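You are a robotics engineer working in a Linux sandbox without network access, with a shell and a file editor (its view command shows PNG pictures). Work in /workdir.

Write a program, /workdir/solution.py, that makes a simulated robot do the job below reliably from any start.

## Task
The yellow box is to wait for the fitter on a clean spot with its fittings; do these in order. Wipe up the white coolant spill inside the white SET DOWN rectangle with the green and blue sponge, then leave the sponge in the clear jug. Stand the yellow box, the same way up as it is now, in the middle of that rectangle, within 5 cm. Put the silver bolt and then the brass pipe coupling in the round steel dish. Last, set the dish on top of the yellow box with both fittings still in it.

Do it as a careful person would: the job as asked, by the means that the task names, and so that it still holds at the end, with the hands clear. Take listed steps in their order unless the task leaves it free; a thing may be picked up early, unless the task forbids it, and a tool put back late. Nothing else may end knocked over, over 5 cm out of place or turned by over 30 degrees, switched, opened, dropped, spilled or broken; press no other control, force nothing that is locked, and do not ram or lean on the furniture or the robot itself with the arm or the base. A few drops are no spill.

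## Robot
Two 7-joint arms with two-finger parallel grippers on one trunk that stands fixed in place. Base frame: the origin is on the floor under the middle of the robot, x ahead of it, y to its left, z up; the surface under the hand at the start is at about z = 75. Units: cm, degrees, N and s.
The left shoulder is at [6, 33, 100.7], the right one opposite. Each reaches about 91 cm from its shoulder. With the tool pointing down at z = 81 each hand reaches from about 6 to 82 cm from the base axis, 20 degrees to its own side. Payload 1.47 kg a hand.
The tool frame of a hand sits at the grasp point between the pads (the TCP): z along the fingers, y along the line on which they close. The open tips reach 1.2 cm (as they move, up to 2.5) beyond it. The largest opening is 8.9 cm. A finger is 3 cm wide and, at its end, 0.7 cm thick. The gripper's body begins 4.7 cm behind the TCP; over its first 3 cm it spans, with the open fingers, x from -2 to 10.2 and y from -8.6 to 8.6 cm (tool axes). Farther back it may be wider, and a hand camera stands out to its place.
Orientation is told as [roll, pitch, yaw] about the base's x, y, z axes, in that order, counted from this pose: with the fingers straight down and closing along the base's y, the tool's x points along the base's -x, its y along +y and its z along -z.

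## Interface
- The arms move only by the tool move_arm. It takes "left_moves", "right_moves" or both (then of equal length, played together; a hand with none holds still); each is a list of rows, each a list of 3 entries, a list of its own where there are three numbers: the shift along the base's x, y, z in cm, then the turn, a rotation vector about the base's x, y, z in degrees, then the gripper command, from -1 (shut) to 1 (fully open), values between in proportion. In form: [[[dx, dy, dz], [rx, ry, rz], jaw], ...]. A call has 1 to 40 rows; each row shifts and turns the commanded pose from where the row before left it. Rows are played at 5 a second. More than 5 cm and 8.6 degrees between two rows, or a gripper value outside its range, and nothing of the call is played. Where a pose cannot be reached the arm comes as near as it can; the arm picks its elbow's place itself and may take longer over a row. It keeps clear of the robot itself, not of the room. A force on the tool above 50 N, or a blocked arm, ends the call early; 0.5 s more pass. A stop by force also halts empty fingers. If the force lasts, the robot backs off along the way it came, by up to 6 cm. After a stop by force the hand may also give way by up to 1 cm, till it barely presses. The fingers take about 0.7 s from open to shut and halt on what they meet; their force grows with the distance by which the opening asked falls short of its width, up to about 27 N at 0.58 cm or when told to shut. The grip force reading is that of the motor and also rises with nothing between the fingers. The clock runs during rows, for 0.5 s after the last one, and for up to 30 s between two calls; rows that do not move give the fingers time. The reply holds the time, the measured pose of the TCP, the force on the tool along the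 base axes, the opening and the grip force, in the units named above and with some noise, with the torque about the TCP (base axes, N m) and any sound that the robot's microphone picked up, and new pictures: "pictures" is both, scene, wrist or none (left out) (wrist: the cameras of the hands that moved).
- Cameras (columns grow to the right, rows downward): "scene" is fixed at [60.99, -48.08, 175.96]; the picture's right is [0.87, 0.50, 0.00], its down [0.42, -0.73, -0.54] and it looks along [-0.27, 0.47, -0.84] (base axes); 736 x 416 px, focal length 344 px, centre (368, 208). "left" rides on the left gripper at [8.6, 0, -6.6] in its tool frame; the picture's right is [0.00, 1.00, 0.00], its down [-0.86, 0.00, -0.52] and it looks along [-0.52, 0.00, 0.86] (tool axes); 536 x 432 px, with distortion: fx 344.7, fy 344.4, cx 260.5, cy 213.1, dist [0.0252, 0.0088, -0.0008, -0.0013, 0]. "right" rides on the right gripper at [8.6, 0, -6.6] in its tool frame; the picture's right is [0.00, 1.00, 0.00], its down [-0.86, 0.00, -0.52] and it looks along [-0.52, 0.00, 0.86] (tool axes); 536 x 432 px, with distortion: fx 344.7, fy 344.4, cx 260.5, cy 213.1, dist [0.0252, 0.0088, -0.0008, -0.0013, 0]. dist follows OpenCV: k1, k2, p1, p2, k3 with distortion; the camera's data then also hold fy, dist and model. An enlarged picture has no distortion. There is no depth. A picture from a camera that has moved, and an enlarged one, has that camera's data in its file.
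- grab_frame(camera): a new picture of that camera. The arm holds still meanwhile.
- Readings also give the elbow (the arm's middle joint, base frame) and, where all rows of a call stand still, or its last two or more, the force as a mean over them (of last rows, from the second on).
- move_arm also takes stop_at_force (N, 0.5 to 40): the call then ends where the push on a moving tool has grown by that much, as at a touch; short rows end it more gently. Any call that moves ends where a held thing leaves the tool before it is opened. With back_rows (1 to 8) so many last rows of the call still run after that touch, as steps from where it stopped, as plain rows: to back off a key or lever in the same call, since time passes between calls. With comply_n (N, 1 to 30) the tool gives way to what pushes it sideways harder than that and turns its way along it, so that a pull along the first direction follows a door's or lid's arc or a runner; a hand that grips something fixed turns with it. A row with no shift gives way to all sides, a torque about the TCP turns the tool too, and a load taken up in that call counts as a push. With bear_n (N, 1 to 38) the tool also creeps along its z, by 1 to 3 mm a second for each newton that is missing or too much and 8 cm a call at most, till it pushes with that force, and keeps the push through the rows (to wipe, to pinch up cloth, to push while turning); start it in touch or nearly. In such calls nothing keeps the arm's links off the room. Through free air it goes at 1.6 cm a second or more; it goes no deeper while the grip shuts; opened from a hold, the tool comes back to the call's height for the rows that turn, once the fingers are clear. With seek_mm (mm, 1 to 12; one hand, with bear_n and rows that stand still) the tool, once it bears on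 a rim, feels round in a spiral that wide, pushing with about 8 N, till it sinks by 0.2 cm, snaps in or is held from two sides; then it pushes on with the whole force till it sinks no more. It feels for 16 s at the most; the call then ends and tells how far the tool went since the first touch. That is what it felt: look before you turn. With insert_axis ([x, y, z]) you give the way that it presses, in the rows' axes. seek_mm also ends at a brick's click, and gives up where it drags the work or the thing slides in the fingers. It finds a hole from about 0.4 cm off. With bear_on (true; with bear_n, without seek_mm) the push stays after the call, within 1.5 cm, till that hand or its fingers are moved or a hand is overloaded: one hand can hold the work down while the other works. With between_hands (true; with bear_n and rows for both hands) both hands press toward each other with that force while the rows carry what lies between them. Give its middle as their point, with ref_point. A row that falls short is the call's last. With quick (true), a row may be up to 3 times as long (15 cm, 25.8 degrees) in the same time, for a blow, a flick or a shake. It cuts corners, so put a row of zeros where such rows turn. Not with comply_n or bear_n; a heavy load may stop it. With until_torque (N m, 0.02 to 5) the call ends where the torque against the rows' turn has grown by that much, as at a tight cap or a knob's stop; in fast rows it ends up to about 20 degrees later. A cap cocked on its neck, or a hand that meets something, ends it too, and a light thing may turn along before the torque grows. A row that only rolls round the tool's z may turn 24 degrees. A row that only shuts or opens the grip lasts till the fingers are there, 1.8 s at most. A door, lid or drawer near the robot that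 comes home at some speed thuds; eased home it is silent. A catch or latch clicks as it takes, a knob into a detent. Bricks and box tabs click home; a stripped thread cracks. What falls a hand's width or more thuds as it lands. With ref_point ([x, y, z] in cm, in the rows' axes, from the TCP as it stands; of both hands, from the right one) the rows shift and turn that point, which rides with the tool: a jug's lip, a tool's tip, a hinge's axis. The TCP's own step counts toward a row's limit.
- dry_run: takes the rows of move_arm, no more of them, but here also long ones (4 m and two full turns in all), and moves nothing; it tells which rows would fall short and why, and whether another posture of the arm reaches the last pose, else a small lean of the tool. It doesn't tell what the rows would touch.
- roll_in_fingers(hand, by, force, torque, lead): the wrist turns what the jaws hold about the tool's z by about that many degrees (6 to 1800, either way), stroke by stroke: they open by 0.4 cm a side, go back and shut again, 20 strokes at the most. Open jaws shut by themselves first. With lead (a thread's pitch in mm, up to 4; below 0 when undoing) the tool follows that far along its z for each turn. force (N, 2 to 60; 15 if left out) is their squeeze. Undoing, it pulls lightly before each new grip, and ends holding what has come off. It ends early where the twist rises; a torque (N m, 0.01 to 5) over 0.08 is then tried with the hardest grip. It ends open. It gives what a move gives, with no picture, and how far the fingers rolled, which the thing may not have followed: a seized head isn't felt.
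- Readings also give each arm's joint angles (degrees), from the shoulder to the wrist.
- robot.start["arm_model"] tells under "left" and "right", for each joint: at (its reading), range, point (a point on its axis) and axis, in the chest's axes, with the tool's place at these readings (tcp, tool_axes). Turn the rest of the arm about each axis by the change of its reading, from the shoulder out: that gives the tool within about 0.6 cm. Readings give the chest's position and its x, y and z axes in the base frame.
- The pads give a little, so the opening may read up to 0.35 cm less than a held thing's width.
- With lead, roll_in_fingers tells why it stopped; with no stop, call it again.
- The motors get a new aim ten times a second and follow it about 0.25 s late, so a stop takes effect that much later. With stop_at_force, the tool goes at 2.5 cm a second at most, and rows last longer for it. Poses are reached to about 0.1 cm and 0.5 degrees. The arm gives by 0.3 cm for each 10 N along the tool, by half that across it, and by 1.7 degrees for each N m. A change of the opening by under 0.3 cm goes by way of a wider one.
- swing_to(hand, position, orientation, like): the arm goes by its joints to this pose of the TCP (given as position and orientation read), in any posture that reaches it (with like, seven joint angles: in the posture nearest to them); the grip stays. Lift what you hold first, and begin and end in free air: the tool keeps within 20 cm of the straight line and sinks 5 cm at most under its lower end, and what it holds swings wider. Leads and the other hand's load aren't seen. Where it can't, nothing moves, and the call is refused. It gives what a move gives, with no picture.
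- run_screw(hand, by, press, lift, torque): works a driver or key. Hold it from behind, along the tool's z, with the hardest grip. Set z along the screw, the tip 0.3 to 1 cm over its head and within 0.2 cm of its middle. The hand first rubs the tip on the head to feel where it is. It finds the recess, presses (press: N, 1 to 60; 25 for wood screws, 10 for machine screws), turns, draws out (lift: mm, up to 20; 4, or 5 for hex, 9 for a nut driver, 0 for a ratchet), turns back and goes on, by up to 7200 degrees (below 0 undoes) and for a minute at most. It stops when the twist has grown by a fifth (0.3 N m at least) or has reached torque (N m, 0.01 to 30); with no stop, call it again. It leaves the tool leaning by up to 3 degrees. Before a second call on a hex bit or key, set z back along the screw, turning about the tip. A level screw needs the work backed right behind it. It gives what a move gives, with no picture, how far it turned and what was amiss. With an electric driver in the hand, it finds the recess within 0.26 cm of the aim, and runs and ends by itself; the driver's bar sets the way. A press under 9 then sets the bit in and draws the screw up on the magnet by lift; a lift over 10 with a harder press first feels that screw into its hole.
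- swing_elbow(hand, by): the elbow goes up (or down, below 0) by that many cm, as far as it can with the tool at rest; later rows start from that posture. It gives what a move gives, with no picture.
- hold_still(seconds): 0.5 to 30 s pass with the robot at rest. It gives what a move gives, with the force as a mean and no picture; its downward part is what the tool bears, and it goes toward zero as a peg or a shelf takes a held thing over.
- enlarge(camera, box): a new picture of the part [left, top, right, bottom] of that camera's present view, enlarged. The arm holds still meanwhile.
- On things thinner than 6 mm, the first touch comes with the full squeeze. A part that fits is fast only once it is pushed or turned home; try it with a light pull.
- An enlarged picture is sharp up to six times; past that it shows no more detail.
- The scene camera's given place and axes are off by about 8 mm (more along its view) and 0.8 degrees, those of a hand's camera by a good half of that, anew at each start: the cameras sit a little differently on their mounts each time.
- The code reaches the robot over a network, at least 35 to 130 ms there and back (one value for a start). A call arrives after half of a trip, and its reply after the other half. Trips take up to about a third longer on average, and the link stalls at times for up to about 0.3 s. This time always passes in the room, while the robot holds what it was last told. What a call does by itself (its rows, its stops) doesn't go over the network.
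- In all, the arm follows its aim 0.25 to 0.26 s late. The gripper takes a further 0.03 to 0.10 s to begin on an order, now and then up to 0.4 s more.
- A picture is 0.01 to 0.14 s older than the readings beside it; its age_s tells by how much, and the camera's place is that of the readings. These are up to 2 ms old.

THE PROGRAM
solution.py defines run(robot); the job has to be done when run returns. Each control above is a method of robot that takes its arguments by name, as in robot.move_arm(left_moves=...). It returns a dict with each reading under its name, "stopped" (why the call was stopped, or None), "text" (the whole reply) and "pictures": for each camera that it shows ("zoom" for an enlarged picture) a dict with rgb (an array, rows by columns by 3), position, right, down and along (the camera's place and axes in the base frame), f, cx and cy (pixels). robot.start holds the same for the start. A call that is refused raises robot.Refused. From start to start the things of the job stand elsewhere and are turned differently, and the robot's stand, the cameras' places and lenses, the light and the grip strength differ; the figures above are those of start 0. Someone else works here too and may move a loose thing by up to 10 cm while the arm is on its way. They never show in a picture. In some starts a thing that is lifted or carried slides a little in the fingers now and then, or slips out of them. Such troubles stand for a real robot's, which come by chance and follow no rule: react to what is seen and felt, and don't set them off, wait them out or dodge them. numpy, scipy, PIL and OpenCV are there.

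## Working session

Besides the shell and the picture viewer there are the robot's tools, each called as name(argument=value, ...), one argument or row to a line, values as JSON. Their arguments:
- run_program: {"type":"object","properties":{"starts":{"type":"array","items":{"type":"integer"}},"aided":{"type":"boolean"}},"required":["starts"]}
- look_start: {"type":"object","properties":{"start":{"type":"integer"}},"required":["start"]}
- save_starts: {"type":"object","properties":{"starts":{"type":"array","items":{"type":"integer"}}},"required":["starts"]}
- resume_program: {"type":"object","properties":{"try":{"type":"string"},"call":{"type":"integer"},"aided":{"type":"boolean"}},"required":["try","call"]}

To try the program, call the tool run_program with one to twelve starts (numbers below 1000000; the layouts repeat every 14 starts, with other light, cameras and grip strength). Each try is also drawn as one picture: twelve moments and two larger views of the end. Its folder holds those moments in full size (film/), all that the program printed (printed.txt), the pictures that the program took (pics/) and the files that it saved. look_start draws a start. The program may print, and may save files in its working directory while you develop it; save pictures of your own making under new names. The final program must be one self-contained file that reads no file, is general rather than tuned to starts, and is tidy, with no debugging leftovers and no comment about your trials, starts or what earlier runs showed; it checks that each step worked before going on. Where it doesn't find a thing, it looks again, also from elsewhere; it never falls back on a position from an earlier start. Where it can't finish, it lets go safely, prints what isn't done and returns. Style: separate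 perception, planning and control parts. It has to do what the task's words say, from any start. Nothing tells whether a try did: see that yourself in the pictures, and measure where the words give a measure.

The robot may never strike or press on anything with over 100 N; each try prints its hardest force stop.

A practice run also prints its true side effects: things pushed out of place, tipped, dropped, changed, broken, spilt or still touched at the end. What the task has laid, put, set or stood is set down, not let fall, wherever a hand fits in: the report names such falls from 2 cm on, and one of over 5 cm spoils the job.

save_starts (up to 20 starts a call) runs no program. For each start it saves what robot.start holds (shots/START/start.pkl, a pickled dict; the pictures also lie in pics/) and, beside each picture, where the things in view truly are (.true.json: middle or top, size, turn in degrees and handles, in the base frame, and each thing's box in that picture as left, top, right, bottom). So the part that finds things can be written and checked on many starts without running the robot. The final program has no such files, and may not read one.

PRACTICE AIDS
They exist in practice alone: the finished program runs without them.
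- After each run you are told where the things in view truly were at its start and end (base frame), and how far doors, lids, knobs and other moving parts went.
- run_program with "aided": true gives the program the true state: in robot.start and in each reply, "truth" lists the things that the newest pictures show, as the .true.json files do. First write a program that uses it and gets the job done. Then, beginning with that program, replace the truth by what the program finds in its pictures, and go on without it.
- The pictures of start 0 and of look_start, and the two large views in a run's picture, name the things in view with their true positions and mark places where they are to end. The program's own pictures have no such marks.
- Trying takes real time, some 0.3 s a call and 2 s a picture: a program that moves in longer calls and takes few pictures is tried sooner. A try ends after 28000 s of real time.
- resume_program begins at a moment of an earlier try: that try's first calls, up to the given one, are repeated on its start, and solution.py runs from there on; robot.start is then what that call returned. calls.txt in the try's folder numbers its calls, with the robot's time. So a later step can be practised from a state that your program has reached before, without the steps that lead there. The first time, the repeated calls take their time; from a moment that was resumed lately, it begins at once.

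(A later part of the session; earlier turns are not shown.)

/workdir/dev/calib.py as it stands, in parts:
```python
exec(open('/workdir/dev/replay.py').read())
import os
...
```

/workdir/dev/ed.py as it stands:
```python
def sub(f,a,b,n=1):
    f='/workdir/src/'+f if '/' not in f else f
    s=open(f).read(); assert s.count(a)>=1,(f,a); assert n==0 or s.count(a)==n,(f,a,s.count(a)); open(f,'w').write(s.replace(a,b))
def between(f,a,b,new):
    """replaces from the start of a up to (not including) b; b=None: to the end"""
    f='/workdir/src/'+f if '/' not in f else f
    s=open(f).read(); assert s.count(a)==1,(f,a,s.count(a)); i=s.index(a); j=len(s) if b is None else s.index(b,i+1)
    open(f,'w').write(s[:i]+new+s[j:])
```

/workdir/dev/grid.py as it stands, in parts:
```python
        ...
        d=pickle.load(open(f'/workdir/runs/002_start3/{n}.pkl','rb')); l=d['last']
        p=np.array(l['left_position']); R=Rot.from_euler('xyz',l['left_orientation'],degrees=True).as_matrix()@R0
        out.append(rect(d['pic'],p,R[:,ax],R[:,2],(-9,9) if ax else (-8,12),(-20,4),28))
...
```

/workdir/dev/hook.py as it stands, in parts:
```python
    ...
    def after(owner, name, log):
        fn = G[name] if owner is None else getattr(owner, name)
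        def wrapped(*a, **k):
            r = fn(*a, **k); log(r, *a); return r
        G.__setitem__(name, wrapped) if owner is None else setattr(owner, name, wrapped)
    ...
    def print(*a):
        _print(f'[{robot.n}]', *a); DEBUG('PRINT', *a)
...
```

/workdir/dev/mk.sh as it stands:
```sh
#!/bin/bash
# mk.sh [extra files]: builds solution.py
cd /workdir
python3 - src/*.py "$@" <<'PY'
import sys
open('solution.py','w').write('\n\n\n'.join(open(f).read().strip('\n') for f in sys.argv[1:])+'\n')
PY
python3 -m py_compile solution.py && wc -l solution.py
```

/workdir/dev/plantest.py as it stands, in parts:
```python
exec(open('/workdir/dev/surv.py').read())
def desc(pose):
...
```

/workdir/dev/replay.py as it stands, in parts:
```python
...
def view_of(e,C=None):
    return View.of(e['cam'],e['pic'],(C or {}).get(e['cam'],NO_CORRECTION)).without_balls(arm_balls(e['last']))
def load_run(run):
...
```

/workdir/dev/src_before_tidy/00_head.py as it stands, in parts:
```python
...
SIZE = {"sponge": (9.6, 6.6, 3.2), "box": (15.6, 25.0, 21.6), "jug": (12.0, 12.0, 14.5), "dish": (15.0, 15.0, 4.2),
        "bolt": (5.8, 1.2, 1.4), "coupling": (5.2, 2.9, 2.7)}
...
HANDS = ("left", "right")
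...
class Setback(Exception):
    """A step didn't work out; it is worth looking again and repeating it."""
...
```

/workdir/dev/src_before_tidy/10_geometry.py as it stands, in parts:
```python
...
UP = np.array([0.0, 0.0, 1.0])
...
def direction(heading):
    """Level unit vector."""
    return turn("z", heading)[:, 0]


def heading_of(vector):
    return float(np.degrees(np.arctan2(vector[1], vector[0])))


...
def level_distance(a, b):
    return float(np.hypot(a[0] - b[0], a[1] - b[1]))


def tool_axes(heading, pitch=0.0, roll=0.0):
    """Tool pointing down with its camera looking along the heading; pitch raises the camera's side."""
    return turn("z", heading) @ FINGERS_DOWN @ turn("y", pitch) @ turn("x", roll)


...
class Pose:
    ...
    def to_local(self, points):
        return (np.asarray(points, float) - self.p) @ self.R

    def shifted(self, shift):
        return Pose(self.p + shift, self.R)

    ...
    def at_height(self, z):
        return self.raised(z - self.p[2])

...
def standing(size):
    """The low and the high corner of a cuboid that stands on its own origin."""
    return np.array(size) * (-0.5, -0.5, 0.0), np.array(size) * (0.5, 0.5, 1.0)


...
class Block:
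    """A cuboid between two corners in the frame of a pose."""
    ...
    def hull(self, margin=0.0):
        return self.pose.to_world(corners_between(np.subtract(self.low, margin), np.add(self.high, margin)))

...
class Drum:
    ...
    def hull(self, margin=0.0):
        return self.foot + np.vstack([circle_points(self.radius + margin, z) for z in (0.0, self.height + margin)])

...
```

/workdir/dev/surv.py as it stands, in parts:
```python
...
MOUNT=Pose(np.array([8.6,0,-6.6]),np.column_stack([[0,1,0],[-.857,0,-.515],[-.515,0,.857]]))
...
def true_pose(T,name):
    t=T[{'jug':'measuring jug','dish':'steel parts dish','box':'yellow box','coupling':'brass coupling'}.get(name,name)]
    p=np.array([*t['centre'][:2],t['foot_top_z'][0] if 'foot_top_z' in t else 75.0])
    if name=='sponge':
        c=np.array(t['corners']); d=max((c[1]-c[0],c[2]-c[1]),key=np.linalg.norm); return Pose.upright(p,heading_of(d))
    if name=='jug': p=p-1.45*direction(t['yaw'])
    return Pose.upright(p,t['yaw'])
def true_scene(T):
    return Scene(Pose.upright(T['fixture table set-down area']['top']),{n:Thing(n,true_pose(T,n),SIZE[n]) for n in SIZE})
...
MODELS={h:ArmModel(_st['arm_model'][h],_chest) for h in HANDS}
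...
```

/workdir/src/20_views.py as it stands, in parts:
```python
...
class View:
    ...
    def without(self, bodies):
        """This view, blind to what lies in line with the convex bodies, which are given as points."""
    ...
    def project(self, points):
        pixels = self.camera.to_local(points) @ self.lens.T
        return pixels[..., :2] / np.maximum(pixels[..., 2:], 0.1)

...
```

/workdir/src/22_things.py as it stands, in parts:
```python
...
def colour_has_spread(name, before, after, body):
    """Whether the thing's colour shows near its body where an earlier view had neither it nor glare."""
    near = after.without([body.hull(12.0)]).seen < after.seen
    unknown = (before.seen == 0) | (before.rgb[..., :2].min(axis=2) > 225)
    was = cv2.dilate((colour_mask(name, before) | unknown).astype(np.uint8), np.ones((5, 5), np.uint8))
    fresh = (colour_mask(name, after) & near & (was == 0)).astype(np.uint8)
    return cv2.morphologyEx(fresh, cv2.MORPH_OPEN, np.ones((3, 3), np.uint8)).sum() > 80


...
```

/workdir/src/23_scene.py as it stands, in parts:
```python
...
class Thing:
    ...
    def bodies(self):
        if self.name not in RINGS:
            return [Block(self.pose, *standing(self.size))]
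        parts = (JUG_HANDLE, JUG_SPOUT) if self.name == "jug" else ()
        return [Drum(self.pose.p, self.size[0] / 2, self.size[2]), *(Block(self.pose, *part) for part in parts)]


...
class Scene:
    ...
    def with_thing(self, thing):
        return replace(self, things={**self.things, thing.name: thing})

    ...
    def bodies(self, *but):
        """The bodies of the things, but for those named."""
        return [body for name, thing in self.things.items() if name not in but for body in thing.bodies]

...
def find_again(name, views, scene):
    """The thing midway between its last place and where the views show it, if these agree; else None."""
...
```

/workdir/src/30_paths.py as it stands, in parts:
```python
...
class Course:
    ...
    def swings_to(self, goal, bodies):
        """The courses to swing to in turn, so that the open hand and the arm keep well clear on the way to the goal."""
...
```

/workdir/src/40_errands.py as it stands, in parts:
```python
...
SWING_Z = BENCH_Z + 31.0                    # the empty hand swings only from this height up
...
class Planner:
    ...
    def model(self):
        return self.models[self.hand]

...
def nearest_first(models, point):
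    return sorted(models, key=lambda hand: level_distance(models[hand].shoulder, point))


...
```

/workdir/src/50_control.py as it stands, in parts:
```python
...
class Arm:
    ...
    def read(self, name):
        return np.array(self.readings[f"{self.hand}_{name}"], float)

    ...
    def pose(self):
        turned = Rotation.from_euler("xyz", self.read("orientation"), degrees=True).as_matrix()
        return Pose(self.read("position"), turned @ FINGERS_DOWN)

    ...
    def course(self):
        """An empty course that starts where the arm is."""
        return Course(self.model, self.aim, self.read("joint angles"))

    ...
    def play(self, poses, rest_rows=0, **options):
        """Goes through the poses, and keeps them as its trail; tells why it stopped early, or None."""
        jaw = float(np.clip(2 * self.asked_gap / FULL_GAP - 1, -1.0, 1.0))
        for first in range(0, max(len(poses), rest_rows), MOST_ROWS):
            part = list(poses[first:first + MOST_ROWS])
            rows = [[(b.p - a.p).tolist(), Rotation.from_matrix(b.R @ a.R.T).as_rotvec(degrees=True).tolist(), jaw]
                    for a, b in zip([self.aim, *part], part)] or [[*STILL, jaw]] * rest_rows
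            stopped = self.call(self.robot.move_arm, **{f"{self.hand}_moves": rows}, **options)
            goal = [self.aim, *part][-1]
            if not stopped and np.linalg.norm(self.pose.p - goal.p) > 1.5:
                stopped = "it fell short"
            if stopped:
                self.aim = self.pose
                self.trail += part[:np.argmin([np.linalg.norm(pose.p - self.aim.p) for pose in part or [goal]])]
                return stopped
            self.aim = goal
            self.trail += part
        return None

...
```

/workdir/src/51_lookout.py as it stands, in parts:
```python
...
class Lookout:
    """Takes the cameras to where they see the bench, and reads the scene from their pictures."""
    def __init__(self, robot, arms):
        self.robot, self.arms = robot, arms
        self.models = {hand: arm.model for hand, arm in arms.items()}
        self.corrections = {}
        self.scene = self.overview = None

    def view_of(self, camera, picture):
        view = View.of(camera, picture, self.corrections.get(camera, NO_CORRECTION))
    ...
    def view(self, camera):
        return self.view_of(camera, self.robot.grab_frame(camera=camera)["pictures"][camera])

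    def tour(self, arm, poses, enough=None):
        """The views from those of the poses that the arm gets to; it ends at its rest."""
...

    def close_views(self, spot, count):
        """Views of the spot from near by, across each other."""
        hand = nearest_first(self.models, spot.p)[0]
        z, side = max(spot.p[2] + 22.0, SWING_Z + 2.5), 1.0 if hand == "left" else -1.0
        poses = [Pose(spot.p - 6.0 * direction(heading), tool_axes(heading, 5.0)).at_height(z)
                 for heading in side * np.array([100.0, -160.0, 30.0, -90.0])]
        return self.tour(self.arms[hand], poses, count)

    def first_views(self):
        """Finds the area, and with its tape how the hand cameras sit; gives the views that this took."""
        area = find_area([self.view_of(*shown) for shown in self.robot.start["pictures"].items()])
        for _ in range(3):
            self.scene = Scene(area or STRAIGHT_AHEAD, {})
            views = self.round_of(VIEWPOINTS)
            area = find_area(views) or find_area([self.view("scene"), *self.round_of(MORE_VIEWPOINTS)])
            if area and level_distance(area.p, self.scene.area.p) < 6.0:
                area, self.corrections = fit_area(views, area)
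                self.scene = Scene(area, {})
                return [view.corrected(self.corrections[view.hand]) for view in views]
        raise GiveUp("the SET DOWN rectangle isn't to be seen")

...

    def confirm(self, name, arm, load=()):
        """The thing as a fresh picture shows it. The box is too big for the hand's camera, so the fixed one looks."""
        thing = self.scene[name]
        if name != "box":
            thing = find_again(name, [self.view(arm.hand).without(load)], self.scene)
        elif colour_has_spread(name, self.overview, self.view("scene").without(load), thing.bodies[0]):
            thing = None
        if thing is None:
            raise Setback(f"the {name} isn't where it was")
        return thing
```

```bash
cd /workdir && for r in "014_start39 193 200" "014_start45 194 198"; do set -- $r; awk -v a=$2 -v b=$3 '/^[0-9]/{n=$1} n>=a&&n<=b' runs/$1/trace.txt | sed -E 's/ q\[[^]]*\]//g; s/hold_still.* r p/hold r p/; s/move_arm //; s/ STOP.*/ STOP/' | cut -c1-170; echo; done; grep -A14 "errand dish" runs/014_start39/trace.txt | grep hold | sed -E 's/ q\[[^]]*\]//g; s/hold_still.* r p/hold r p/' | cut -c1-150
```

```text
193 t452.8 {'right_moves': 26, 'stop_at_force': 5.0} r p[35.25,-45.29,78.94] o[-20.0,0.0,160.4] F[0.3,0.3,-0.6] T[-0.04,-0.01,-0.02] gap3.02 g0.1
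194 t454.6 {'right_moves': 4} r p[35.26,-45.24,78.96] o[-20.0,0.0,160.4] F[-0.7,2.2,1.7] T[0.0,-0.02,0.01] gap0.48 g26.8
195 t456.5 {'right_moves': 3} r p[35.36,-45.34,82.01] o[-19.5,-0.1,160.4] F[-0.6,-0.3,0.1] T[-0.3,0.13,0.0] gap0.4 g26.3
      TRUTH bolt [35.0, -37.0, 77.3] -> [36.0, -35.6, 79.2] yaw 63.0 tilt 3
      TRUTH steel parts dish [37.6, -38.5, 77.1] -> [37.8, -38.4, 79.0] yaw -146.0 tilt 3
      TRUTH brass coupling [39.5, -39.1, 77.8] -> [39.9, -38.6, 79.6] yaw -112.0 tilt 3
196 t457.9 hold r p[35.36,-45.34,82.0] o[-19.5,-0.1,160.4] F[-0.2,-0.2,-0.9] T[-0.3,0.13,0.02] gap0.4 g26.4
197 t459.3 hold r p[35.36,-45.34,82.0] o[-19.5,-0.1,160.4] F[0.2,-0.3,-0.2] T[-0.34,0.11,-0.01] gap0.4 g26.0
198 t461.3 {'right_moves': 15, 'stop_at_force': 3.5} r p[35.31,-45.42,79.87] o[-20.0,0.1,160.6] F[-1.2,0.8,0.6] T[-0.04,-0.07,0.1] gap0.4 g26.0 STOP
      TRUTH bolt [36.0, -35.6, 79.2] -> [36.0, -35.7, 77.3] yaw 63.0 tilt 1
      TRUTH steel parts dish [37.8, -38.4, 79.0] -> [37.8, -38.4, 77.1] yaw -146.0 tilt 1
      TRUTH brass coupling [39.9, -38.6, 79.5] -> [39.8, -38.6, 77.8] yaw -112.0 tilt 1
199 t463.7 {'right_moves': 4} r p[35.27,-45.35,79.71] o[-20.0,0.1,160.1] F[1.4,-0.1,0.1] T[-0.03,-0.01,0.02] gap3.0 g0.0
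200 t466.1 {'right_moves': 9} r p[34.01,-48.52,107.87] o[-19.9,0.2,160.0] F[-0.4,-0.1,0.0] T[-0.02,0.02,0.02] gap3.0 g0.1

194 t454.8 {'right_moves': 4} r p[40.59,-35.11,78.87] o[-20.0,0.0,-161.4] F[-1.1,3.3,2.0] T[0.06,0.01,-0.01] gap0.56 g20.1
195 t456.7 {'right_moves': 3} r p[40.59,-35.17,81.86] o[-19.3,0.0,-161.5] F[0.6,0.4,0.0] T[-0.28,-0.1,-0.02] gap0.7 g21.1
      TRUTH bolt [35.2, -29.2, 77.3] -> [35.0, -29.0, 77.9] yaw 112.0 tilt 9
      TRUTH steel parts dish [38.4, -28.4, 77.1] -> [38.2, -28.4, 77.8] yaw -116.0 tilt 9
      TRUTH brass coupling [40.2, -27.6, 77.8] -> [39.8, -27.3, 78.3] yaw 112.0 tilt 9
196 t458.0 hold r p[40.62,-35.12,81.9] o[-19.3,0.0,-161.5] F[-0.6,0.3,-0.1] T[-0.29,-0.11,0.0] gap0.7 g20.8
197 t459.4 hold r p[40.62,-35.12,81.9] o[-19.3,0.0,-161.5] F[-0.5,0.0,-0.4] T[-0.29,-0.09,0.0] gap0.7 g21.3
198 t461.2 {'right_moves': 15, 'stop_at_force': 3.5} r p[40.56,-35.43,80.16] o[-19.9,0.0,-161.6] F[0.5,-3.0,0.6] T[-0.02,-0.04,0.04] gap0.5 g19.9 STOP
      TRUTH bolt [35.0, -29.0, 77.9] -> [34.9, -28.9, 77.3] yaw 111.0 tilt 0
      TRUTH steel parts dish [38.2, -28.3, 77.8] -> [38.2, -28.3, 77.1] yaw -116.0 tilt 0
      TRUTH brass coupling [39.9, -27.2, 78.4] -> [39.9, -27.3, 77.8] yaw 112.0 tilt 0

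196 t457.9 hold r p[35.36,-45.34,82.0] o[-19.5,-0.1,160.4] F[-0.2,-0.2,-0.9] T[-0.3,0.13,0.02] gap0.4 g26.4
197 t459.3 hold r p[35.36,-45.34,82.0] o[-19.5,-0.1,160.4] F[0.2,-0.3,-0.2] T[-0.34,0.11,-0.01] gap0.4 g26.0
222 t518.1 hold r p[31.43,-42.14,81.92] o[-20.0,-0.1,120.4] F[0.9,0.0,-4.5] T[-0.17,0.29,-0.04] gap0.59 g27.3
```

```bash
cd /workdir && python3 - <<'EOF'
exec(open('/workdir/dev/ed.py').read())
f='22_things.py'
sub(f,'''    """Whether the thing's colour shows near its body where an earlier view had neither it nor glare."""
    near = after.without([body.hull(12.0)]).seen < after.seen
''','''    """Whether the thing's colour shows beside its body where an earlier view had neither it nor glare."""
    near = after.without([body.hull(12.0)]).seen < after.without([body.hull(1.0)]).seen
''')
f='51_lookout.py'
between(f,'    def close_views','    def first_views','''    def close_views(self, spot, count):
        """Views of the spot from near by, across each other: from above or, where that is out of reach, aslant."""
        hand = nearest_first(self.models, spot.p)[0]
        headings = np.array([100.0, -160.0, 30.0, -90.0]) * (1.0 if hand == "left" else -1.0)
        outward = heading_of(spot.p - self.models[hand].shoulder)
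        ways = [(heading, 5.0, 6.0, 22.0) for heading in headings]
        ways += [(outward + turned, -12.0, 10.0, 17.0) for turned in (45.0, -45.0, 0.0)]
        poses = [Pose(spot.p - back * direction(heading), tool_axes(heading, pitch))
                 .at_height(max(spot.p[2] + up, SWING_Z + 2.5)) for heading, pitch, back, up in ways]
        return self.tour(self.arms[hand], poses, count)

''')
between(f,'    def confirm',None,'''    def confirm(self, name, arm, load=()):
        """The thing as a fresh picture shows it. The box is too big for the hand's camera, so the fixed one looks."""
        last = self.scene[name]
        if name == "box":
            moved = colour_has_spread(name, self.overview, self.view("scene").without(load), last.bodies[0])
            seen = None if moved else last
        else:
            seen = find_again(name, [self.view(arm.hand).without(load)], self.scene)
        if seen is None:
            self.missed.append(last)
            # Where the surveys keep finding it in the same place, they are believed.
            if sum(thing.name == name and level_distance(thing.pose.p, last.pose.p) < 1.0 for thing in self.missed) < 3:
                raise Setback(f"the {name} isn't where it was")
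        return seen or last
''')
sub(f,'''        self.scene = self.overview = None
''','''        self.scene = self.overview = None
        self.missed = []        # the things that a fresh picture didn't show where they were expected
''')
EOF
python3 - <<'EOF'
exec(open('/workdir/dev/surv.py').read())
for k in range(14):
    sc=true_scene(LAY[k]); o=f'{k} {sc.area.p[:2]}'
    for dx,dy in ((0.7,-0.5),(4,-3),(4,3)):
        box=replace(sc['box'],pose=sc.area.shifted(np.array([dx-.7,dy,0]))); dish=replace(sc['dish'],pose=sc.area.shifted(np.array([dx,dy,21.6])),stowed=True)
        s2=sc.with_thing(box).with_thing(dish)
        class A:
            def __init__(s,h): s.hand=h; s.model=MODELS[h]; s.course=s.model.rest; s.got=[]
            def swing(s,g): s.course=g[-1]; s.got.append(g[-1].pose)
            def park(s,b): s.ok=s.course.swings_to(s.model.rest,b) is not None
        arms={h:A(h) for h in HANDS}; lo=Lookout(None,arms); lo.scene=s2; lo.view=lambda h:h
        v=lo.close_views(dish.pose,2); o+=' |'
        for p in arms[v[0]].got if v else []:
            cam=p@MOUNT; l=cam.to_local(dish.pose.p+1.4*UP); o+=f" hd{heading_of(-p.R[:,0]):.0f} px({260+344*l[0]/l[2]:.0f},{213+344*l[1]/l[2]:.0f}) d{l[2]:.0f}"
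        o+=' ok' if v and arms[v[0]].ok else ' NO'
    print(o)
EOF
```

```text
0 [61. 12.] | hd24 px(260,221) d28 hd-66 px(260,221) d28 ok | hd23 px(260,221) d28 hd-67 px(260,221) d28 ok | hd28 px(260,221) d28 hd-62 px(260,221) d28 ok
1 [66. 12.] | hd25 px(260,221) d28 hd-65 px(260,221) d28 ok | hd24 px(260,221) d28 hd-66 px(260,221) d28 ok | hd29 px(260,221) d28 hd-61 px(260,221) d28 ok
2 [66. 22.] | hd34 px(260,221) d28 hd-56 px(260,221) d28 ok | hd33 px(260,221) d28 hd-57 px(260,221) d28 ok | hd38 px(260,221) d28 hd-52 px(260,221) d28 ok
3 [66. 12.] | hd25 px(260,221) d28 hd-65 px(260,221) d28 ok | hd24 px(260,221) d28 hd-66 px(260,221) d28 ok | hd29 px(260,221) d28 hd-61 px(260,221) d28 ok
4 [66. 17.] | hd30 px(260,221) d28 hd-60 px(260,221) d28 ok | hd28 px(260,221) d28 hd-62 px(260,221) d28 ok | hd34 px(260,221) d28 hd-56 px(260,221) d28 ok
5 [61. 22.] | hd30 px(260,217) d31 hd-90 px(260,217) d31 ok | hd32 px(260,221) d28 hd-58 px(260,221) d28 ok | hd37 px(260,221) d28 hd-53 px(260,221) d28 ok
6 [61. 12.] | hd24 px(260,221) d28 hd-66 px(260,221) d28 ok | hd23 px(260,221) d28 hd-67 px(260,221) d28 ok | hd28 px(260,221) d28 hd-62 px(260,221) d28 ok
7 [56. 12.] | hd30 px(260,217) d31 hd-90 px(260,217) d31 ok | hd21 px(260,221) d28 hd-69 px(260,221) d28 ok | hd30 px(260,217) d31 hd-90 px(260,217) d31 ok
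8 [66. 17.] | hd30 px(260,221) d28 hd-60 px(260,221) d28 ok | hd28 px(260,221) d28 hd-62 px(260,221) d28 ok | hd34 px(260,221) d28 hd-56 px(260,221) d28 ok
9 [66. 17.] | hd30 px(260,221) d28 hd-60 px(260,221) d28 ok | hd28 px(260,221) d28 hd-62 px(260,221) d28 ok | hd34 px(260,221) d28 hd-56 px(260,221) d28 ok
10 [56. 22.] | hd100 px(260,217) d31 hd-160 px(260,217) d31 ok | hd30 px(260,217) d31 hd-90 px(260,217) d31 ok | hd100 px(260,217) d31 hd30 px(260,217) d31 ok
11 [61. 17.] | hd30 px(260,217) d31 hd28 px(260,221) d28 ok | hd27 px(260,221) d28 hd-63 px(260,221) d28 ok | hd33 px(260,221) d28 hd-57 px(260,221) d28 ok
12 [66. 17.] | hd30 px(260,221) d28 hd-60 px(260,221) d28 ok | hd28 px(260,221) d28 hd-62 px(260,221) d28 ok | hd34 px(260,221) d28 hd-56 px(260,221) d28 ok
13 [61. 17.] | hd30 px(260,217) d31 hd28 px(260,221) d28 ok | hd27 px(260,221) d28 hd-63 px(260,221) d28 ok | hd33 px(260,221) d28 hd-57 px(260,221) d28 ok
```

```bash
cd /workdir && python3 - <<'EOF'
exec(open('/workdir/dev/replay.py').read())
for run in ['014_start33','014_start38','014_start44','014_start46','013_start31','013_start36']:
    L=load_run(run); o=run; last=None; k=0
    for e in L:
        if e['cam']!='scene' or not e['n']: continue
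        if not e['tag'].startswith('errand') or (last is not None and e['last']['right_position'][2]>120 and e['last']['left_position'][2]>120): last=e; continue
        if last is None or k>3: continue
        k+=1
        b,a=view_of(last),view_of(e); body=Block(true_pose(e['T'],'box'),*standing(SIZE['box']))
        r=[int(colour_has_spread('box',b,a,body))]
        for hd in (0,90,180,270):
            d=a.project(body.pose.p+10*UP+5*direction(hd))-a.project(body.pose.p+10*UP)
            m=cv2.warpAffine(b.rgb,np.float32([[1,0,d[0]],[0,1,d[1]]]),b.rgb.shape[1::-1])
            r.append(int(colour_has_spread('box',b,replace(a,rgb=m),body)))
        o+=f" {e['tag'][7:]}:{''.join(map(str,r))}"
    print(o)
EOF
dev/mk.sh dev/spy.py dev/hook.py; awk 'length>120{print FILENAME":"FNR": "$0}' src/*.py
```

```text
014_start33 box:01111 box:01111 dish:01111 dish:01111
014_start38 box:01111 box:01111 dish:01111
014_start44 box:01111 box:01111 dish:01111
014_start46 box:01011 box:01011 dish:01111
013_start31 box:01111 box:01111 dish:00111
013_start36 box:01110 box:01110 dish:01111
1938 solution.py
```

```bash
cd /workdir && sed -i 's/after.without(\[body.hull(1.0)\]).seen/after.without([body.hull(0.5)]).seen/' src/22_things.py && dev/mk.sh dev/spy.py dev/hook.py && df -h /workdir | tail -1
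```

```text
1938 solution.py
/dev/vda        252G  3.8G   78G   5% /
```

run_program(
  starts=[33,44,49,50,51,52,53,54,55,56,57,58],
  aided=true,
)

```text
start 33: the program ran to its end; ended at 540 s after 240 calls; force stops 0; side effects: none; picture: runs/015_start33/film.png
truly, at the start (base frame, cm): sponge middle [56.4, -9.0, 76.6]; measuring jug middle [31.2, 19.0, 82.2], turned -103.0 degrees; yellow box middle [57.0, -27.2, 85.8], turned 0.0 degrees; fixture table set-down area top [61.0, 22.0, 75.0], turned 180.0 degrees; bolt middle [28.5, -7.7, 75.9], turned 27.0 degrees; steel parts dish middle [31.7, -23.8, 77.1], turned 90.0 degrees; brass coupling middle [46.9, -6.1, 76.4], turned 84.0 degrees
truly, at the end (base frame, cm): sponge middle [31.3, 20.3, 80.1]; measuring jug middle [31.1, 18.9, 82.2], turned -103.0 degrees; yellow box middle [60.8, 22.0, 85.8], turned -9.0 degrees; bolt middle [62.3, 24.0, 98.9], turned -24.0 degrees; steel parts dish middle [61.3, 21.2, 98.7], turned 52.0 degrees; brass coupling middle [60.8, 19.4, 99.4], turned 0.0 degrees
truly, parts that move: outer green start button slides from 0 (shut) to 4 (open) mm: -0 at the start, -0 to -0 on the way, -0 at the end; blue reset button slides from 0 (shut) to 4 (open) mm: -0 at the start, -0 to -0 on the way, -0 at the end; red emergency stop slides from 0 (shut) to 8 (open) mm: 0 at the start, 0 to 0 on the way, 0 at the end; power switch turns from 0 (shut) to 90 (open) degrees: 90 at the start, 90 to 90 on the way, 90 at the end
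[240] The job is done.

start 44: the program ran to its end; ended at 632 s after 268 calls; force stops 0; side effects: none; picture: runs/015_start44/film.png
truly, at the start (base frame, cm): sponge middle [52.2, 27.3, 76.6]; measuring jug middle [37.2, 16.8, 82.2], turned 88.0 degrees; yellow box middle [62.0, -25.7, 85.8], turned 0.0 degrees; fixture table set-down area top [66.0, 22.0, 75.0], turned 180.0 degrees; bolt middle [38.6, -7.7, 75.9], turned 178.0 degrees; steel parts dish middle [40.4, -29.3, 77.1], turned 54.0 degrees; brass coupling middle [48.5, -7.9, 76.4], turned 98.0 degrees
truly, at the end (base frame, cm): sponge middle [37.2, 15.4, 80.1]; measuring jug middle [37.2, 16.8, 82.2], turned 88.0 degrees; yellow box middle [66.0, 22.0, 85.8], turned -8.0 degrees; bolt middle [70.3, 21.9, 98.7], turned 65.0 degrees; steel parts dish middle [66.8, 21.5, 98.7], turned -45.0 degrees; brass coupling middle [65.9, 23.3, 99.4], turned 29.0 degrees
truly, parts that move: outer green start button slides from 0 (shut) to 4 (open) mm: -0 at the start, -0 to -0 on the way, -0 at the end; blue reset button slides from 0 (shut) to 4 (open) mm: -0 at the start, -0 to -0 on the way, -0 at the end; red emergency stop slides from 0 (shut) to 8 (open) mm: 0 at the start, 0 to 0 on the way, 0 at the end; power switch turns from 0 (shut) to 90 (open) degrees: 90 at the start, 90 to 90 on the way, 90 at the end
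[120] Setback: the right arm stopped: stopped in row 5 (right hand): the held thing left the tool; the commanded pose is now the measured one.
[200] Setback: the coupling isn't in the hand.
[268] The job is done.

start 49: the program ran to its end; ended at 648 s after 274 calls; force stops 0; side effects: none; picture: runs/015_start49/film.png
truly, at the start (base frame, cm): sponge middle [59.3, -2.5, 76.6]; measuring jug middle [30.0, 14.3, 82.2], turned -15.0 degrees; yellow box middle [52.0, -35.4, 85.8], turned 0.0 degrees; fixture table set-down area top [56.0, 12.0, 75.0], turned -180.0 degrees; bolt middle [48.1, -9.8, 75.9], turned 41.0 degrees; steel parts dish middle [32.3, -34.9, 77.1], turned -147.0 degrees; brass coupling middle [30.5, -20.1, 76.4], turned -3.0 degrees
truly, at the end (base frame, cm): sponge middle [28.8, 14.7, 80.1]; measuring jug middle [30.0, 14.3, 82.2], turned -15.0 degrees; yellow box middle [56.3, 14.3, 85.8], turned 9.0 degrees; bolt middle [54.9, 16.2, 98.9], turned 45.0 degrees; steel parts dish middle [57.0, 13.7, 98.7], turned -143.0 degrees; brass coupling middle [58.7, 13.7, 99.4], turned -90.0 degrees
truly, parts that move: outer green start button slides from 0 (shut) to 4 (open) mm: -0 at the start, -0 to -0 on the way, -0 at the end; blue reset button slides from 0 (shut) to 4 (open) mm: -0 at the start, -0 to -0 on the way, -0 at the end; red emergency stop slides from 0 (shut) to 8 (open) mm: 0 at the start, 0 to 0 on the way, 0 at the end; power switch turns from 0 (shut) to 90 (open) degrees: 90 at the start, 90 to 90 on the way, 90 at the end
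[94] Setback: the jug isn't where it was.
[235] Setback: the dish isn't in the hand.
[274] The job is done.

start 50: the program ran to its end; ended at 502 s after 218 calls; force stops 0; side effects: none; picture: runs/015_start50/film.png
truly, at the start (base frame, cm): sponge middle [58.5, 27.3, 76.6]; measuring jug middle [39.2, 38.5, 82.2], turned 135.0 degrees; yellow box middle [62.0, -28.7, 85.8], turned 0.0 degrees; fixture table set-down area top [66.0, 17.0, 75.0], turned 180.0 degrees; bolt middle [58.3, -10.1, 75.9], turned 57.0 degrees; steel parts dish middle [43.5, -33.2, 77.1], turned 88.0 degrees; brass coupling middle [36.8, -11.5, 76.4], turned 117.0 degrees
truly, at the end (base frame, cm): sponge middle [40.1, 37.3, 80.1]; measuring jug middle [39.1, 38.4, 82.2], turned 135.0 degrees; yellow box middle [66.0, 16.8, 85.8], turned 1.0 degrees; bolt middle [63.7, 17.7, 98.9], turned 58.0 degrees; steel parts dish middle [66.5, 16.1, 98.7], turned 88.0 degrees; brass coupling middle [68.3, 15.7, 99.4], turned 86.0 degrees
truly, parts that move: outer green start button slides from 0 (shut) to 4 (open) mm: -0 at the start, -0 to -0 on the way, -0 at the end; blue reset button slides from 0 (shut) to 4 (open) mm: -0 at the start, -0 to -0 on the way, -0 at the end; red emergency stop slides from 0 (shut) to 8 (open) mm: 0 at the start, 0 to 0 on the way, 0 at the end; power switch turns from 0 (shut) to 90 (open) degrees: 90 at the start, 90 to 90 on the way, 90 at the end
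[218] The job is done.

start 51: the program ran to its end; ended at 493 s after 215 calls; force stops 0; side effects: bolt was let fall 3 cm into its place; picture: runs/015_start51/film.png
truly, at the start (base frame, cm): sponge middle [63.0, -0.6, 76.6]; measuring jug middle [38.3, 31.9, 82.2], turned 155.0 degrees; yellow box middle [62.0, -32.2, 85.8], turned 0.0 degrees; fixture table set-down area top [66.0, 17.0, 75.0], turned -180.0 degrees; bolt middle [49.4, -24.3, 75.9], turned 12.0 degrees; steel parts dish middle [37.3, -40.0, 77.1], turned -1.0 degrees; brass coupling middle [52.2, -0.7, 76.4], turned 113.0 degrees
truly, at the end (base frame, cm): sponge middle [39.7, 31.4, 80.1]; measuring jug middle [38.3, 31.9, 82.2], turned 155.0 degrees; yellow box middle [66.0, 17.0, 85.8], turned -1.0 degrees; bolt middle [66.5, 19.6, 98.9], turned -33.0 degrees; steel parts dish middle [66.7, 16.6, 98.7], turned 7.0 degrees; brass coupling middle [65.6, 14.8, 99.4], turned 149.0 degrees
truly, parts that move: outer green start button slides from 0 (shut) to 4 (open) mm: -0 at the start, -0 to -0 on the way, -0 at the end; blue reset button slides from 0 (shut) to 4 (open) mm: -0 at the start, -0 to -0 on the way, -0 at the end; red emergency stop slides from 0 (shut) to 8 (open) mm: 0 at the start, 0 to 0 on the way, 0 at the end; power switch turns from 0 (shut) to 90 (open) degrees: 90 at the start, 90 to 90 on the way, 90 at the end
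[147] Setback: the bolt isn't in the hand.
[215] The job is done.

start 52: the program ran to its end; ended at 550 s after 240 calls; force stops 0; side effects: none; picture: runs/015_start52/film.png
truly, at the start (base frame, cm): sponge middle [57.9, -4.5, 76.6]; measuring jug middle [29.8, 25.0, 82.2], turned 57.0 degrees; yellow box middle [52.0, -23.2, 85.8], turned 0.0 degrees; fixture table set-down area top [56.0, 22.0, 75.0], turned 180.0 degrees; bolt middle [48.2, 1.6, 75.9], turned 147.0 degrees; steel parts dish middle [29.4, -9.7, 77.1], turned -141.0 degrees; brass coupling middle [35.9, 8.9, 76.4], turned -39.0 degrees
truly, at the end (base frame, cm): sponge middle [29.2, 23.8, 80.1]; measuring jug middle [29.8, 25.0, 82.2], turned 57.0 degrees; yellow box middle [57.6, 21.9, 85.8], turned 9.0 degrees; bolt middle [58.0, 18.1, 98.9], turned -178.0 degrees; steel parts dish middle [58.1, 21.4, 98.7], turned -101.0 degrees; brass coupling middle [58.1, 23.1, 99.4], turned 1.0 degrees
truly, parts that move: outer green start button slides from 0 (shut) to 4 (open) mm: -0 at the start, -0 to -0 on the way, -0 at the end; blue reset button slides from 0 (shut) to 4 (open) mm: -0 at the start, -0 to -0 on the way, -0 at the end; red emergency stop slides from 0 (shut) to 8 (open) mm: 0 at the start, 0 to 0 on the way, 0 at the end; power switch turns from 0 (shut) to 90 (open) degrees: 90 at the start, 90 to 90 on the way, 90 at the end
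[240] The job is done.

start 53: the program ran to its end; ended at 506 s after 215 calls; force stops 0; side effects: none; picture: runs/015_start53/film.png
truly, at the start (base frame, cm): sponge middle [61.3, 1.9, 76.6]; measuring jug middle [32.4, 25.4, 82.2], turned 28.0 degrees; yellow box middle [62.7, -20.5, 85.8], turned 0.0 degrees; fixture table set-down area top [61.0, 17.0, 75.0], turned 180.0 degrees; bolt middle [39.5, -9.4, 75.9], turned 60.0 degrees; steel parts dish middle [37.7, -38.4, 77.1], turned -144.0 degrees; brass coupling middle [44.3, 7.5, 76.4], turned -34.0 degrees
truly, at the end (base frame, cm): sponge middle [30.9, 24.7, 80.1]; measuring jug middle [32.2, 25.4, 82.2], turned 28.0 degrees; yellow box middle [60.9, 17.1, 85.8], turned 0.0 degrees; bolt middle [59.0, 18.6, 98.9], turned 51.0 degrees; steel parts dish middle [61.3, 16.4, 98.7], turned -144.0 degrees; brass coupling middle [63.0, 16.2, 99.4], turned -95.0 degrees
truly, parts that move: outer green start button slides from 0 (shut) to 4 (open) mm: -0 at the start, -0 to -0 on the way, -0 at the end; blue reset button slides from 0 (shut) to 4 (open) mm: -0 at the start, -0 to -0 on the way, -0 at the end; red emergency stop slides from 0 (shut) to 8 (open) mm: 0 at the start, 0 to 0 on the way, 0 at the end; power switch turns from 0 (shut) to 90 (open) degrees: 90 at the start, 90 to 90 on the way, 90 at the end
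[118] Setback: the bolt isn't in the hand.
[215] The job is done.

start 54: the program ran to its end; ended at 500 s after 213 calls; force stops 0; side effects: none; picture: runs/015_start54/film.png
truly, at the start (base frame, cm): sponge middle [53.5, -13.1, 76.6]; measuring jug middle [37.4, 33.6, 82.2], turned -4.0 degrees; yellow box middle [62.0, -32.1, 85.8], turned 0.0 degrees; fixture table set-down area top [66.0, 17.0, 75.0], turned 180.0 degrees; bolt middle [45.5, -23.9, 75.9], turned -32.0 degrees; steel parts dish middle [35.9, -39.1, 77.1], turned 7.0 degrees; brass coupling middle [40.3, -9.6, 76.4], turned 111.0 degrees
truly, at the end (base frame, cm): sponge middle [36.1, 33.5, 80.1]; measuring jug middle [37.4, 33.5, 82.2], turned -4.0 degrees; yellow box middle [66.2, 16.9, 85.8], turned 0.0 degrees; bolt middle [69.4, 14.1, 98.9], turned 43.0 degrees; steel parts dish middle [66.7, 16.3, 98.7], turned 84.0 degrees; brass coupling middle [68.2, 17.5, 99.4], turned 143.0 degrees
truly, parts that move: outer green start button slides from 0 (shut) to 4 (open) mm: -0 at the start, -0 to -0 on the way, -0 at the end; blue reset button slides from 0 (shut) to 4 (open) mm: -0 at the start, -0 to -0 on the way, -0 at the end; red emergency stop slides from 0 (shut) to 8 (open) mm: 0 at the start, 0 to 0 on the way, 0 at the end; power switch turns from 0 (shut) to 90 (open) degrees: 90 at the start, 90 to 90 on the way, 90 at the end
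[213] The job is done.

start 55: the program ran to its end; ended at 453 s after 191 calls; force stops 0; side effects: none; picture: runs/015_start55/film.png
truly, at the start (base frame, cm): sponge middle [57.4, -11.2, 76.6]; measuring jug middle [33.1, 38.4, 82.2], turned -157.0 degrees; yellow box middle [57.0, -30.6, 85.8], turned 0.0 degrees; fixture table set-down area top [61.0, 17.0, 75.0], turned 180.0 degrees; bolt middle [31.3, -13.4, 75.9], turned 61.0 degrees; steel parts dish middle [33.2, -40.9, 77.1], turned -174.0 degrees; brass coupling middle [28.1, 17.3, 76.4], turned 85.0 degrees
truly, at the end (base frame, cm): sponge middle [34.2, 39.1, 80.1]; measuring jug middle [33.0, 38.4, 82.2], turned -156.0 degrees; yellow box middle [61.0, 17.4, 85.8], turned 1.0 degrees; bolt middle [61.3, 13.7, 98.9], turned 178.0 degrees; steel parts dish middle [61.3, 17.0, 98.7], turned -56.0 degrees; brass coupling middle [61.3, 18.9, 99.4], turned -174.0 degrees
truly, parts that move: outer green start button slides from 0 (shut) to 4 (open) mm: -0 at the start, -0 to -0 on the way, -0 at the end; blue reset button slides from 0 (shut) to 4 (open) mm: -0 at the start, -0 to -0 on the way, -0 at the end; red emergency stop slides from 0 (shut) to 8 (open) mm: 0 at the start, 0 to 0 on the way, 0 at the end; power switch turns from 0 (shut) to 90 (open) degrees: 90 at the start, 90 to 90 on the way, 90 at the end
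[191] The job is done.

start 56: the program ran to its end; ended at 565 s after 242 calls; force stops 0; side effects: none; picture: runs/015_start56/film.png
truly, at the start (base frame, cm): sponge middle [48.2, 9.2, 76.6]; measuring jug middle [44.0, 39.7, 82.2], turned 76.0 degrees; yellow box middle [57.0, -31.4, 85.8], turned 0.0 degrees; fixture table set-down area top [61.0, 12.0, 75.0], turned 180.0 degrees; bolt middle [35.6, 12.3, 75.9], turned -127.0 degrees; steel parts dish middle [32.4, -25.1, 77.1], turned 119.0 degrees; brass coupling middle [51.2, -6.2, 76.4], turned -65.0 degrees
truly, at the end (base frame, cm): sponge middle [43.5, 38.1, 80.1]; measuring jug middle [43.9, 39.7, 82.2], turned 76.0 degrees; yellow box middle [61.2, 12.4, 85.8], turned 0.0 degrees; bolt middle [58.9, 13.4, 98.9], turned -124.0 degrees; steel parts dish middle [62.1, 11.7, 98.7], turned 119.0 degrees; brass coupling middle [63.8, 11.2, 99.4], turned -92.0 degrees
truly, parts that move: outer green start button slides from 0 (shut) to 4 (open) mm: -0 at the start, -0 to -0 on the way, -0 at the end; blue reset button slides from 0 (shut) to 4 (open) mm: -0 at the start, -0 to -0 on the way, -0 at the end; red emergency stop slides from 0 (shut) to 8 (open) mm: 0 at the start, 0 to 0 on the way, 0 at the end; power switch turns from 0 (shut) to 90 (open) degrees: 90 at the start, 90 to 90 on the way, 90 at the end; inner green start button slides from 0 (shut) to 4 (open) mm: -0 at the start, -0 to -0 on the way, -0 at the end
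[29] Setback: the coupling isn't in the hand.
[242] The job is done.

start 57: the program ran to its end; ended at 605 s after 258 calls; force stops 0; side effects: none; picture: runs/015_start57/film.png
truly, at the start (base frame, cm): sponge middle [69.2, -11.1, 76.6]; measuring jug middle [36.9, 11.7, 82.2], turned -91.0 degrees; yellow box middle [62.0, -36.8, 85.8], turned 0.0 degrees; fixture table set-down area top [66.0, 12.0, 75.0], turned 180.0 degrees; bolt middle [42.9, -18.5, 75.9], turned -61.0 degrees; steel parts dish middle [37.8, -36.7, 77.1], turned 120.0 degrees; brass coupling middle [52.5, -17.3, 76.4], turned -149.0 degrees
truly, at the end (base frame, cm): sponge middle [37.0, 13.5, 80.1]; measuring jug middle [36.9, 11.7, 82.2], turned -91.0 degrees; yellow box middle [67.4, 9.0, 85.8], turned -11.0 degrees; fixture table set-down area top [66.0, 12.0, 75.0], turned 180.0 degrees; bolt middle [68.2, 5.4, 98.9], turned -3.0 degrees; steel parts dish middle [67.9, 8.6, 98.7], turned 179.0 degrees; brass coupling middle [68.6, 10.4, 99.4], turned -15.0 degrees
truly, parts that move: outer green start button slides from 0 (shut) to 4 (open) mm: -0 at the start, -0 to -0 on the way, -0 at the end; blue reset button slides from 0 (shut) to 4 (open) mm: -0 at the start, -0 to -0 on the way, -0 at the end; red emergency stop slides from 0 (shut) to 8 (open) mm: 0 at the start, 0 to 0 on the way, 0 at the end; power switch turns from 0 (shut) to 90 (open) degrees: 90 at the start, 90 to 90 on the way, 90 at the end
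[122] Setback: the box isn't in the hand.
[175] Setback: the coupling isn't in the hand.
[258] The job is done.

start 58: the program ran to its end; ended at 476 s after 208 calls; force stops 0; side effects: none; picture: runs/015_start58/film.png
truly, at the start (base frame, cm): sponge middle [52.2, 27.3, 76.6]; measuring jug middle [37.2, 16.8, 82.2], turned 88.0 degrees; yellow box middle [62.0, -25.7, 85.8], turned 0.0 degrees; fixture table set-down area top [66.0, 22.0, 75.0], turned 180.0 degrees; bolt middle [38.6, -7.7, 75.9], turned 178.0 degrees; steel parts dish middle [40.4, -29.3, 77.1], turned 54.0 degrees; brass coupling middle [48.5, -7.9, 76.4], turned 98.0 degrees
truly, at the end (base frame, cm): sponge middle [37.0, 15.5, 80.1]; measuring jug middle [37.1, 16.9, 82.2], turned 88.0 degrees; yellow box middle [65.9, 22.1, 85.8], turned -9.0 degrees; bolt middle [69.2, 22.5, 98.9], turned 83.0 degrees; steel parts dish middle [66.3, 21.5, 98.7], turned -45.0 degrees; brass coupling middle [64.6, 23.1, 99.4], turned 46.0 degrees
truly, parts that move: outer green start button slides from 0 (shut) to 4 (open) mm: -0 at the start, -0 to -0 on the way, -0 at the end; blue reset button slides from 0 (shut) to 4 (open) mm: -0 at the start, -0 to -0 on the way, -0 at the end; red emergency stop slides from 0 (shut) to 8 (open) mm: 0 at the start, 0 to 0 on the way, 0 at the end; power switch turns from 0 (shut) to 90 (open) degrees: 90 at the start, 90 to 90 on the way, 90 at the end
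[110] Setback: the right arm refused: it found no way there; nothing moved.
[208] The job is done.
```

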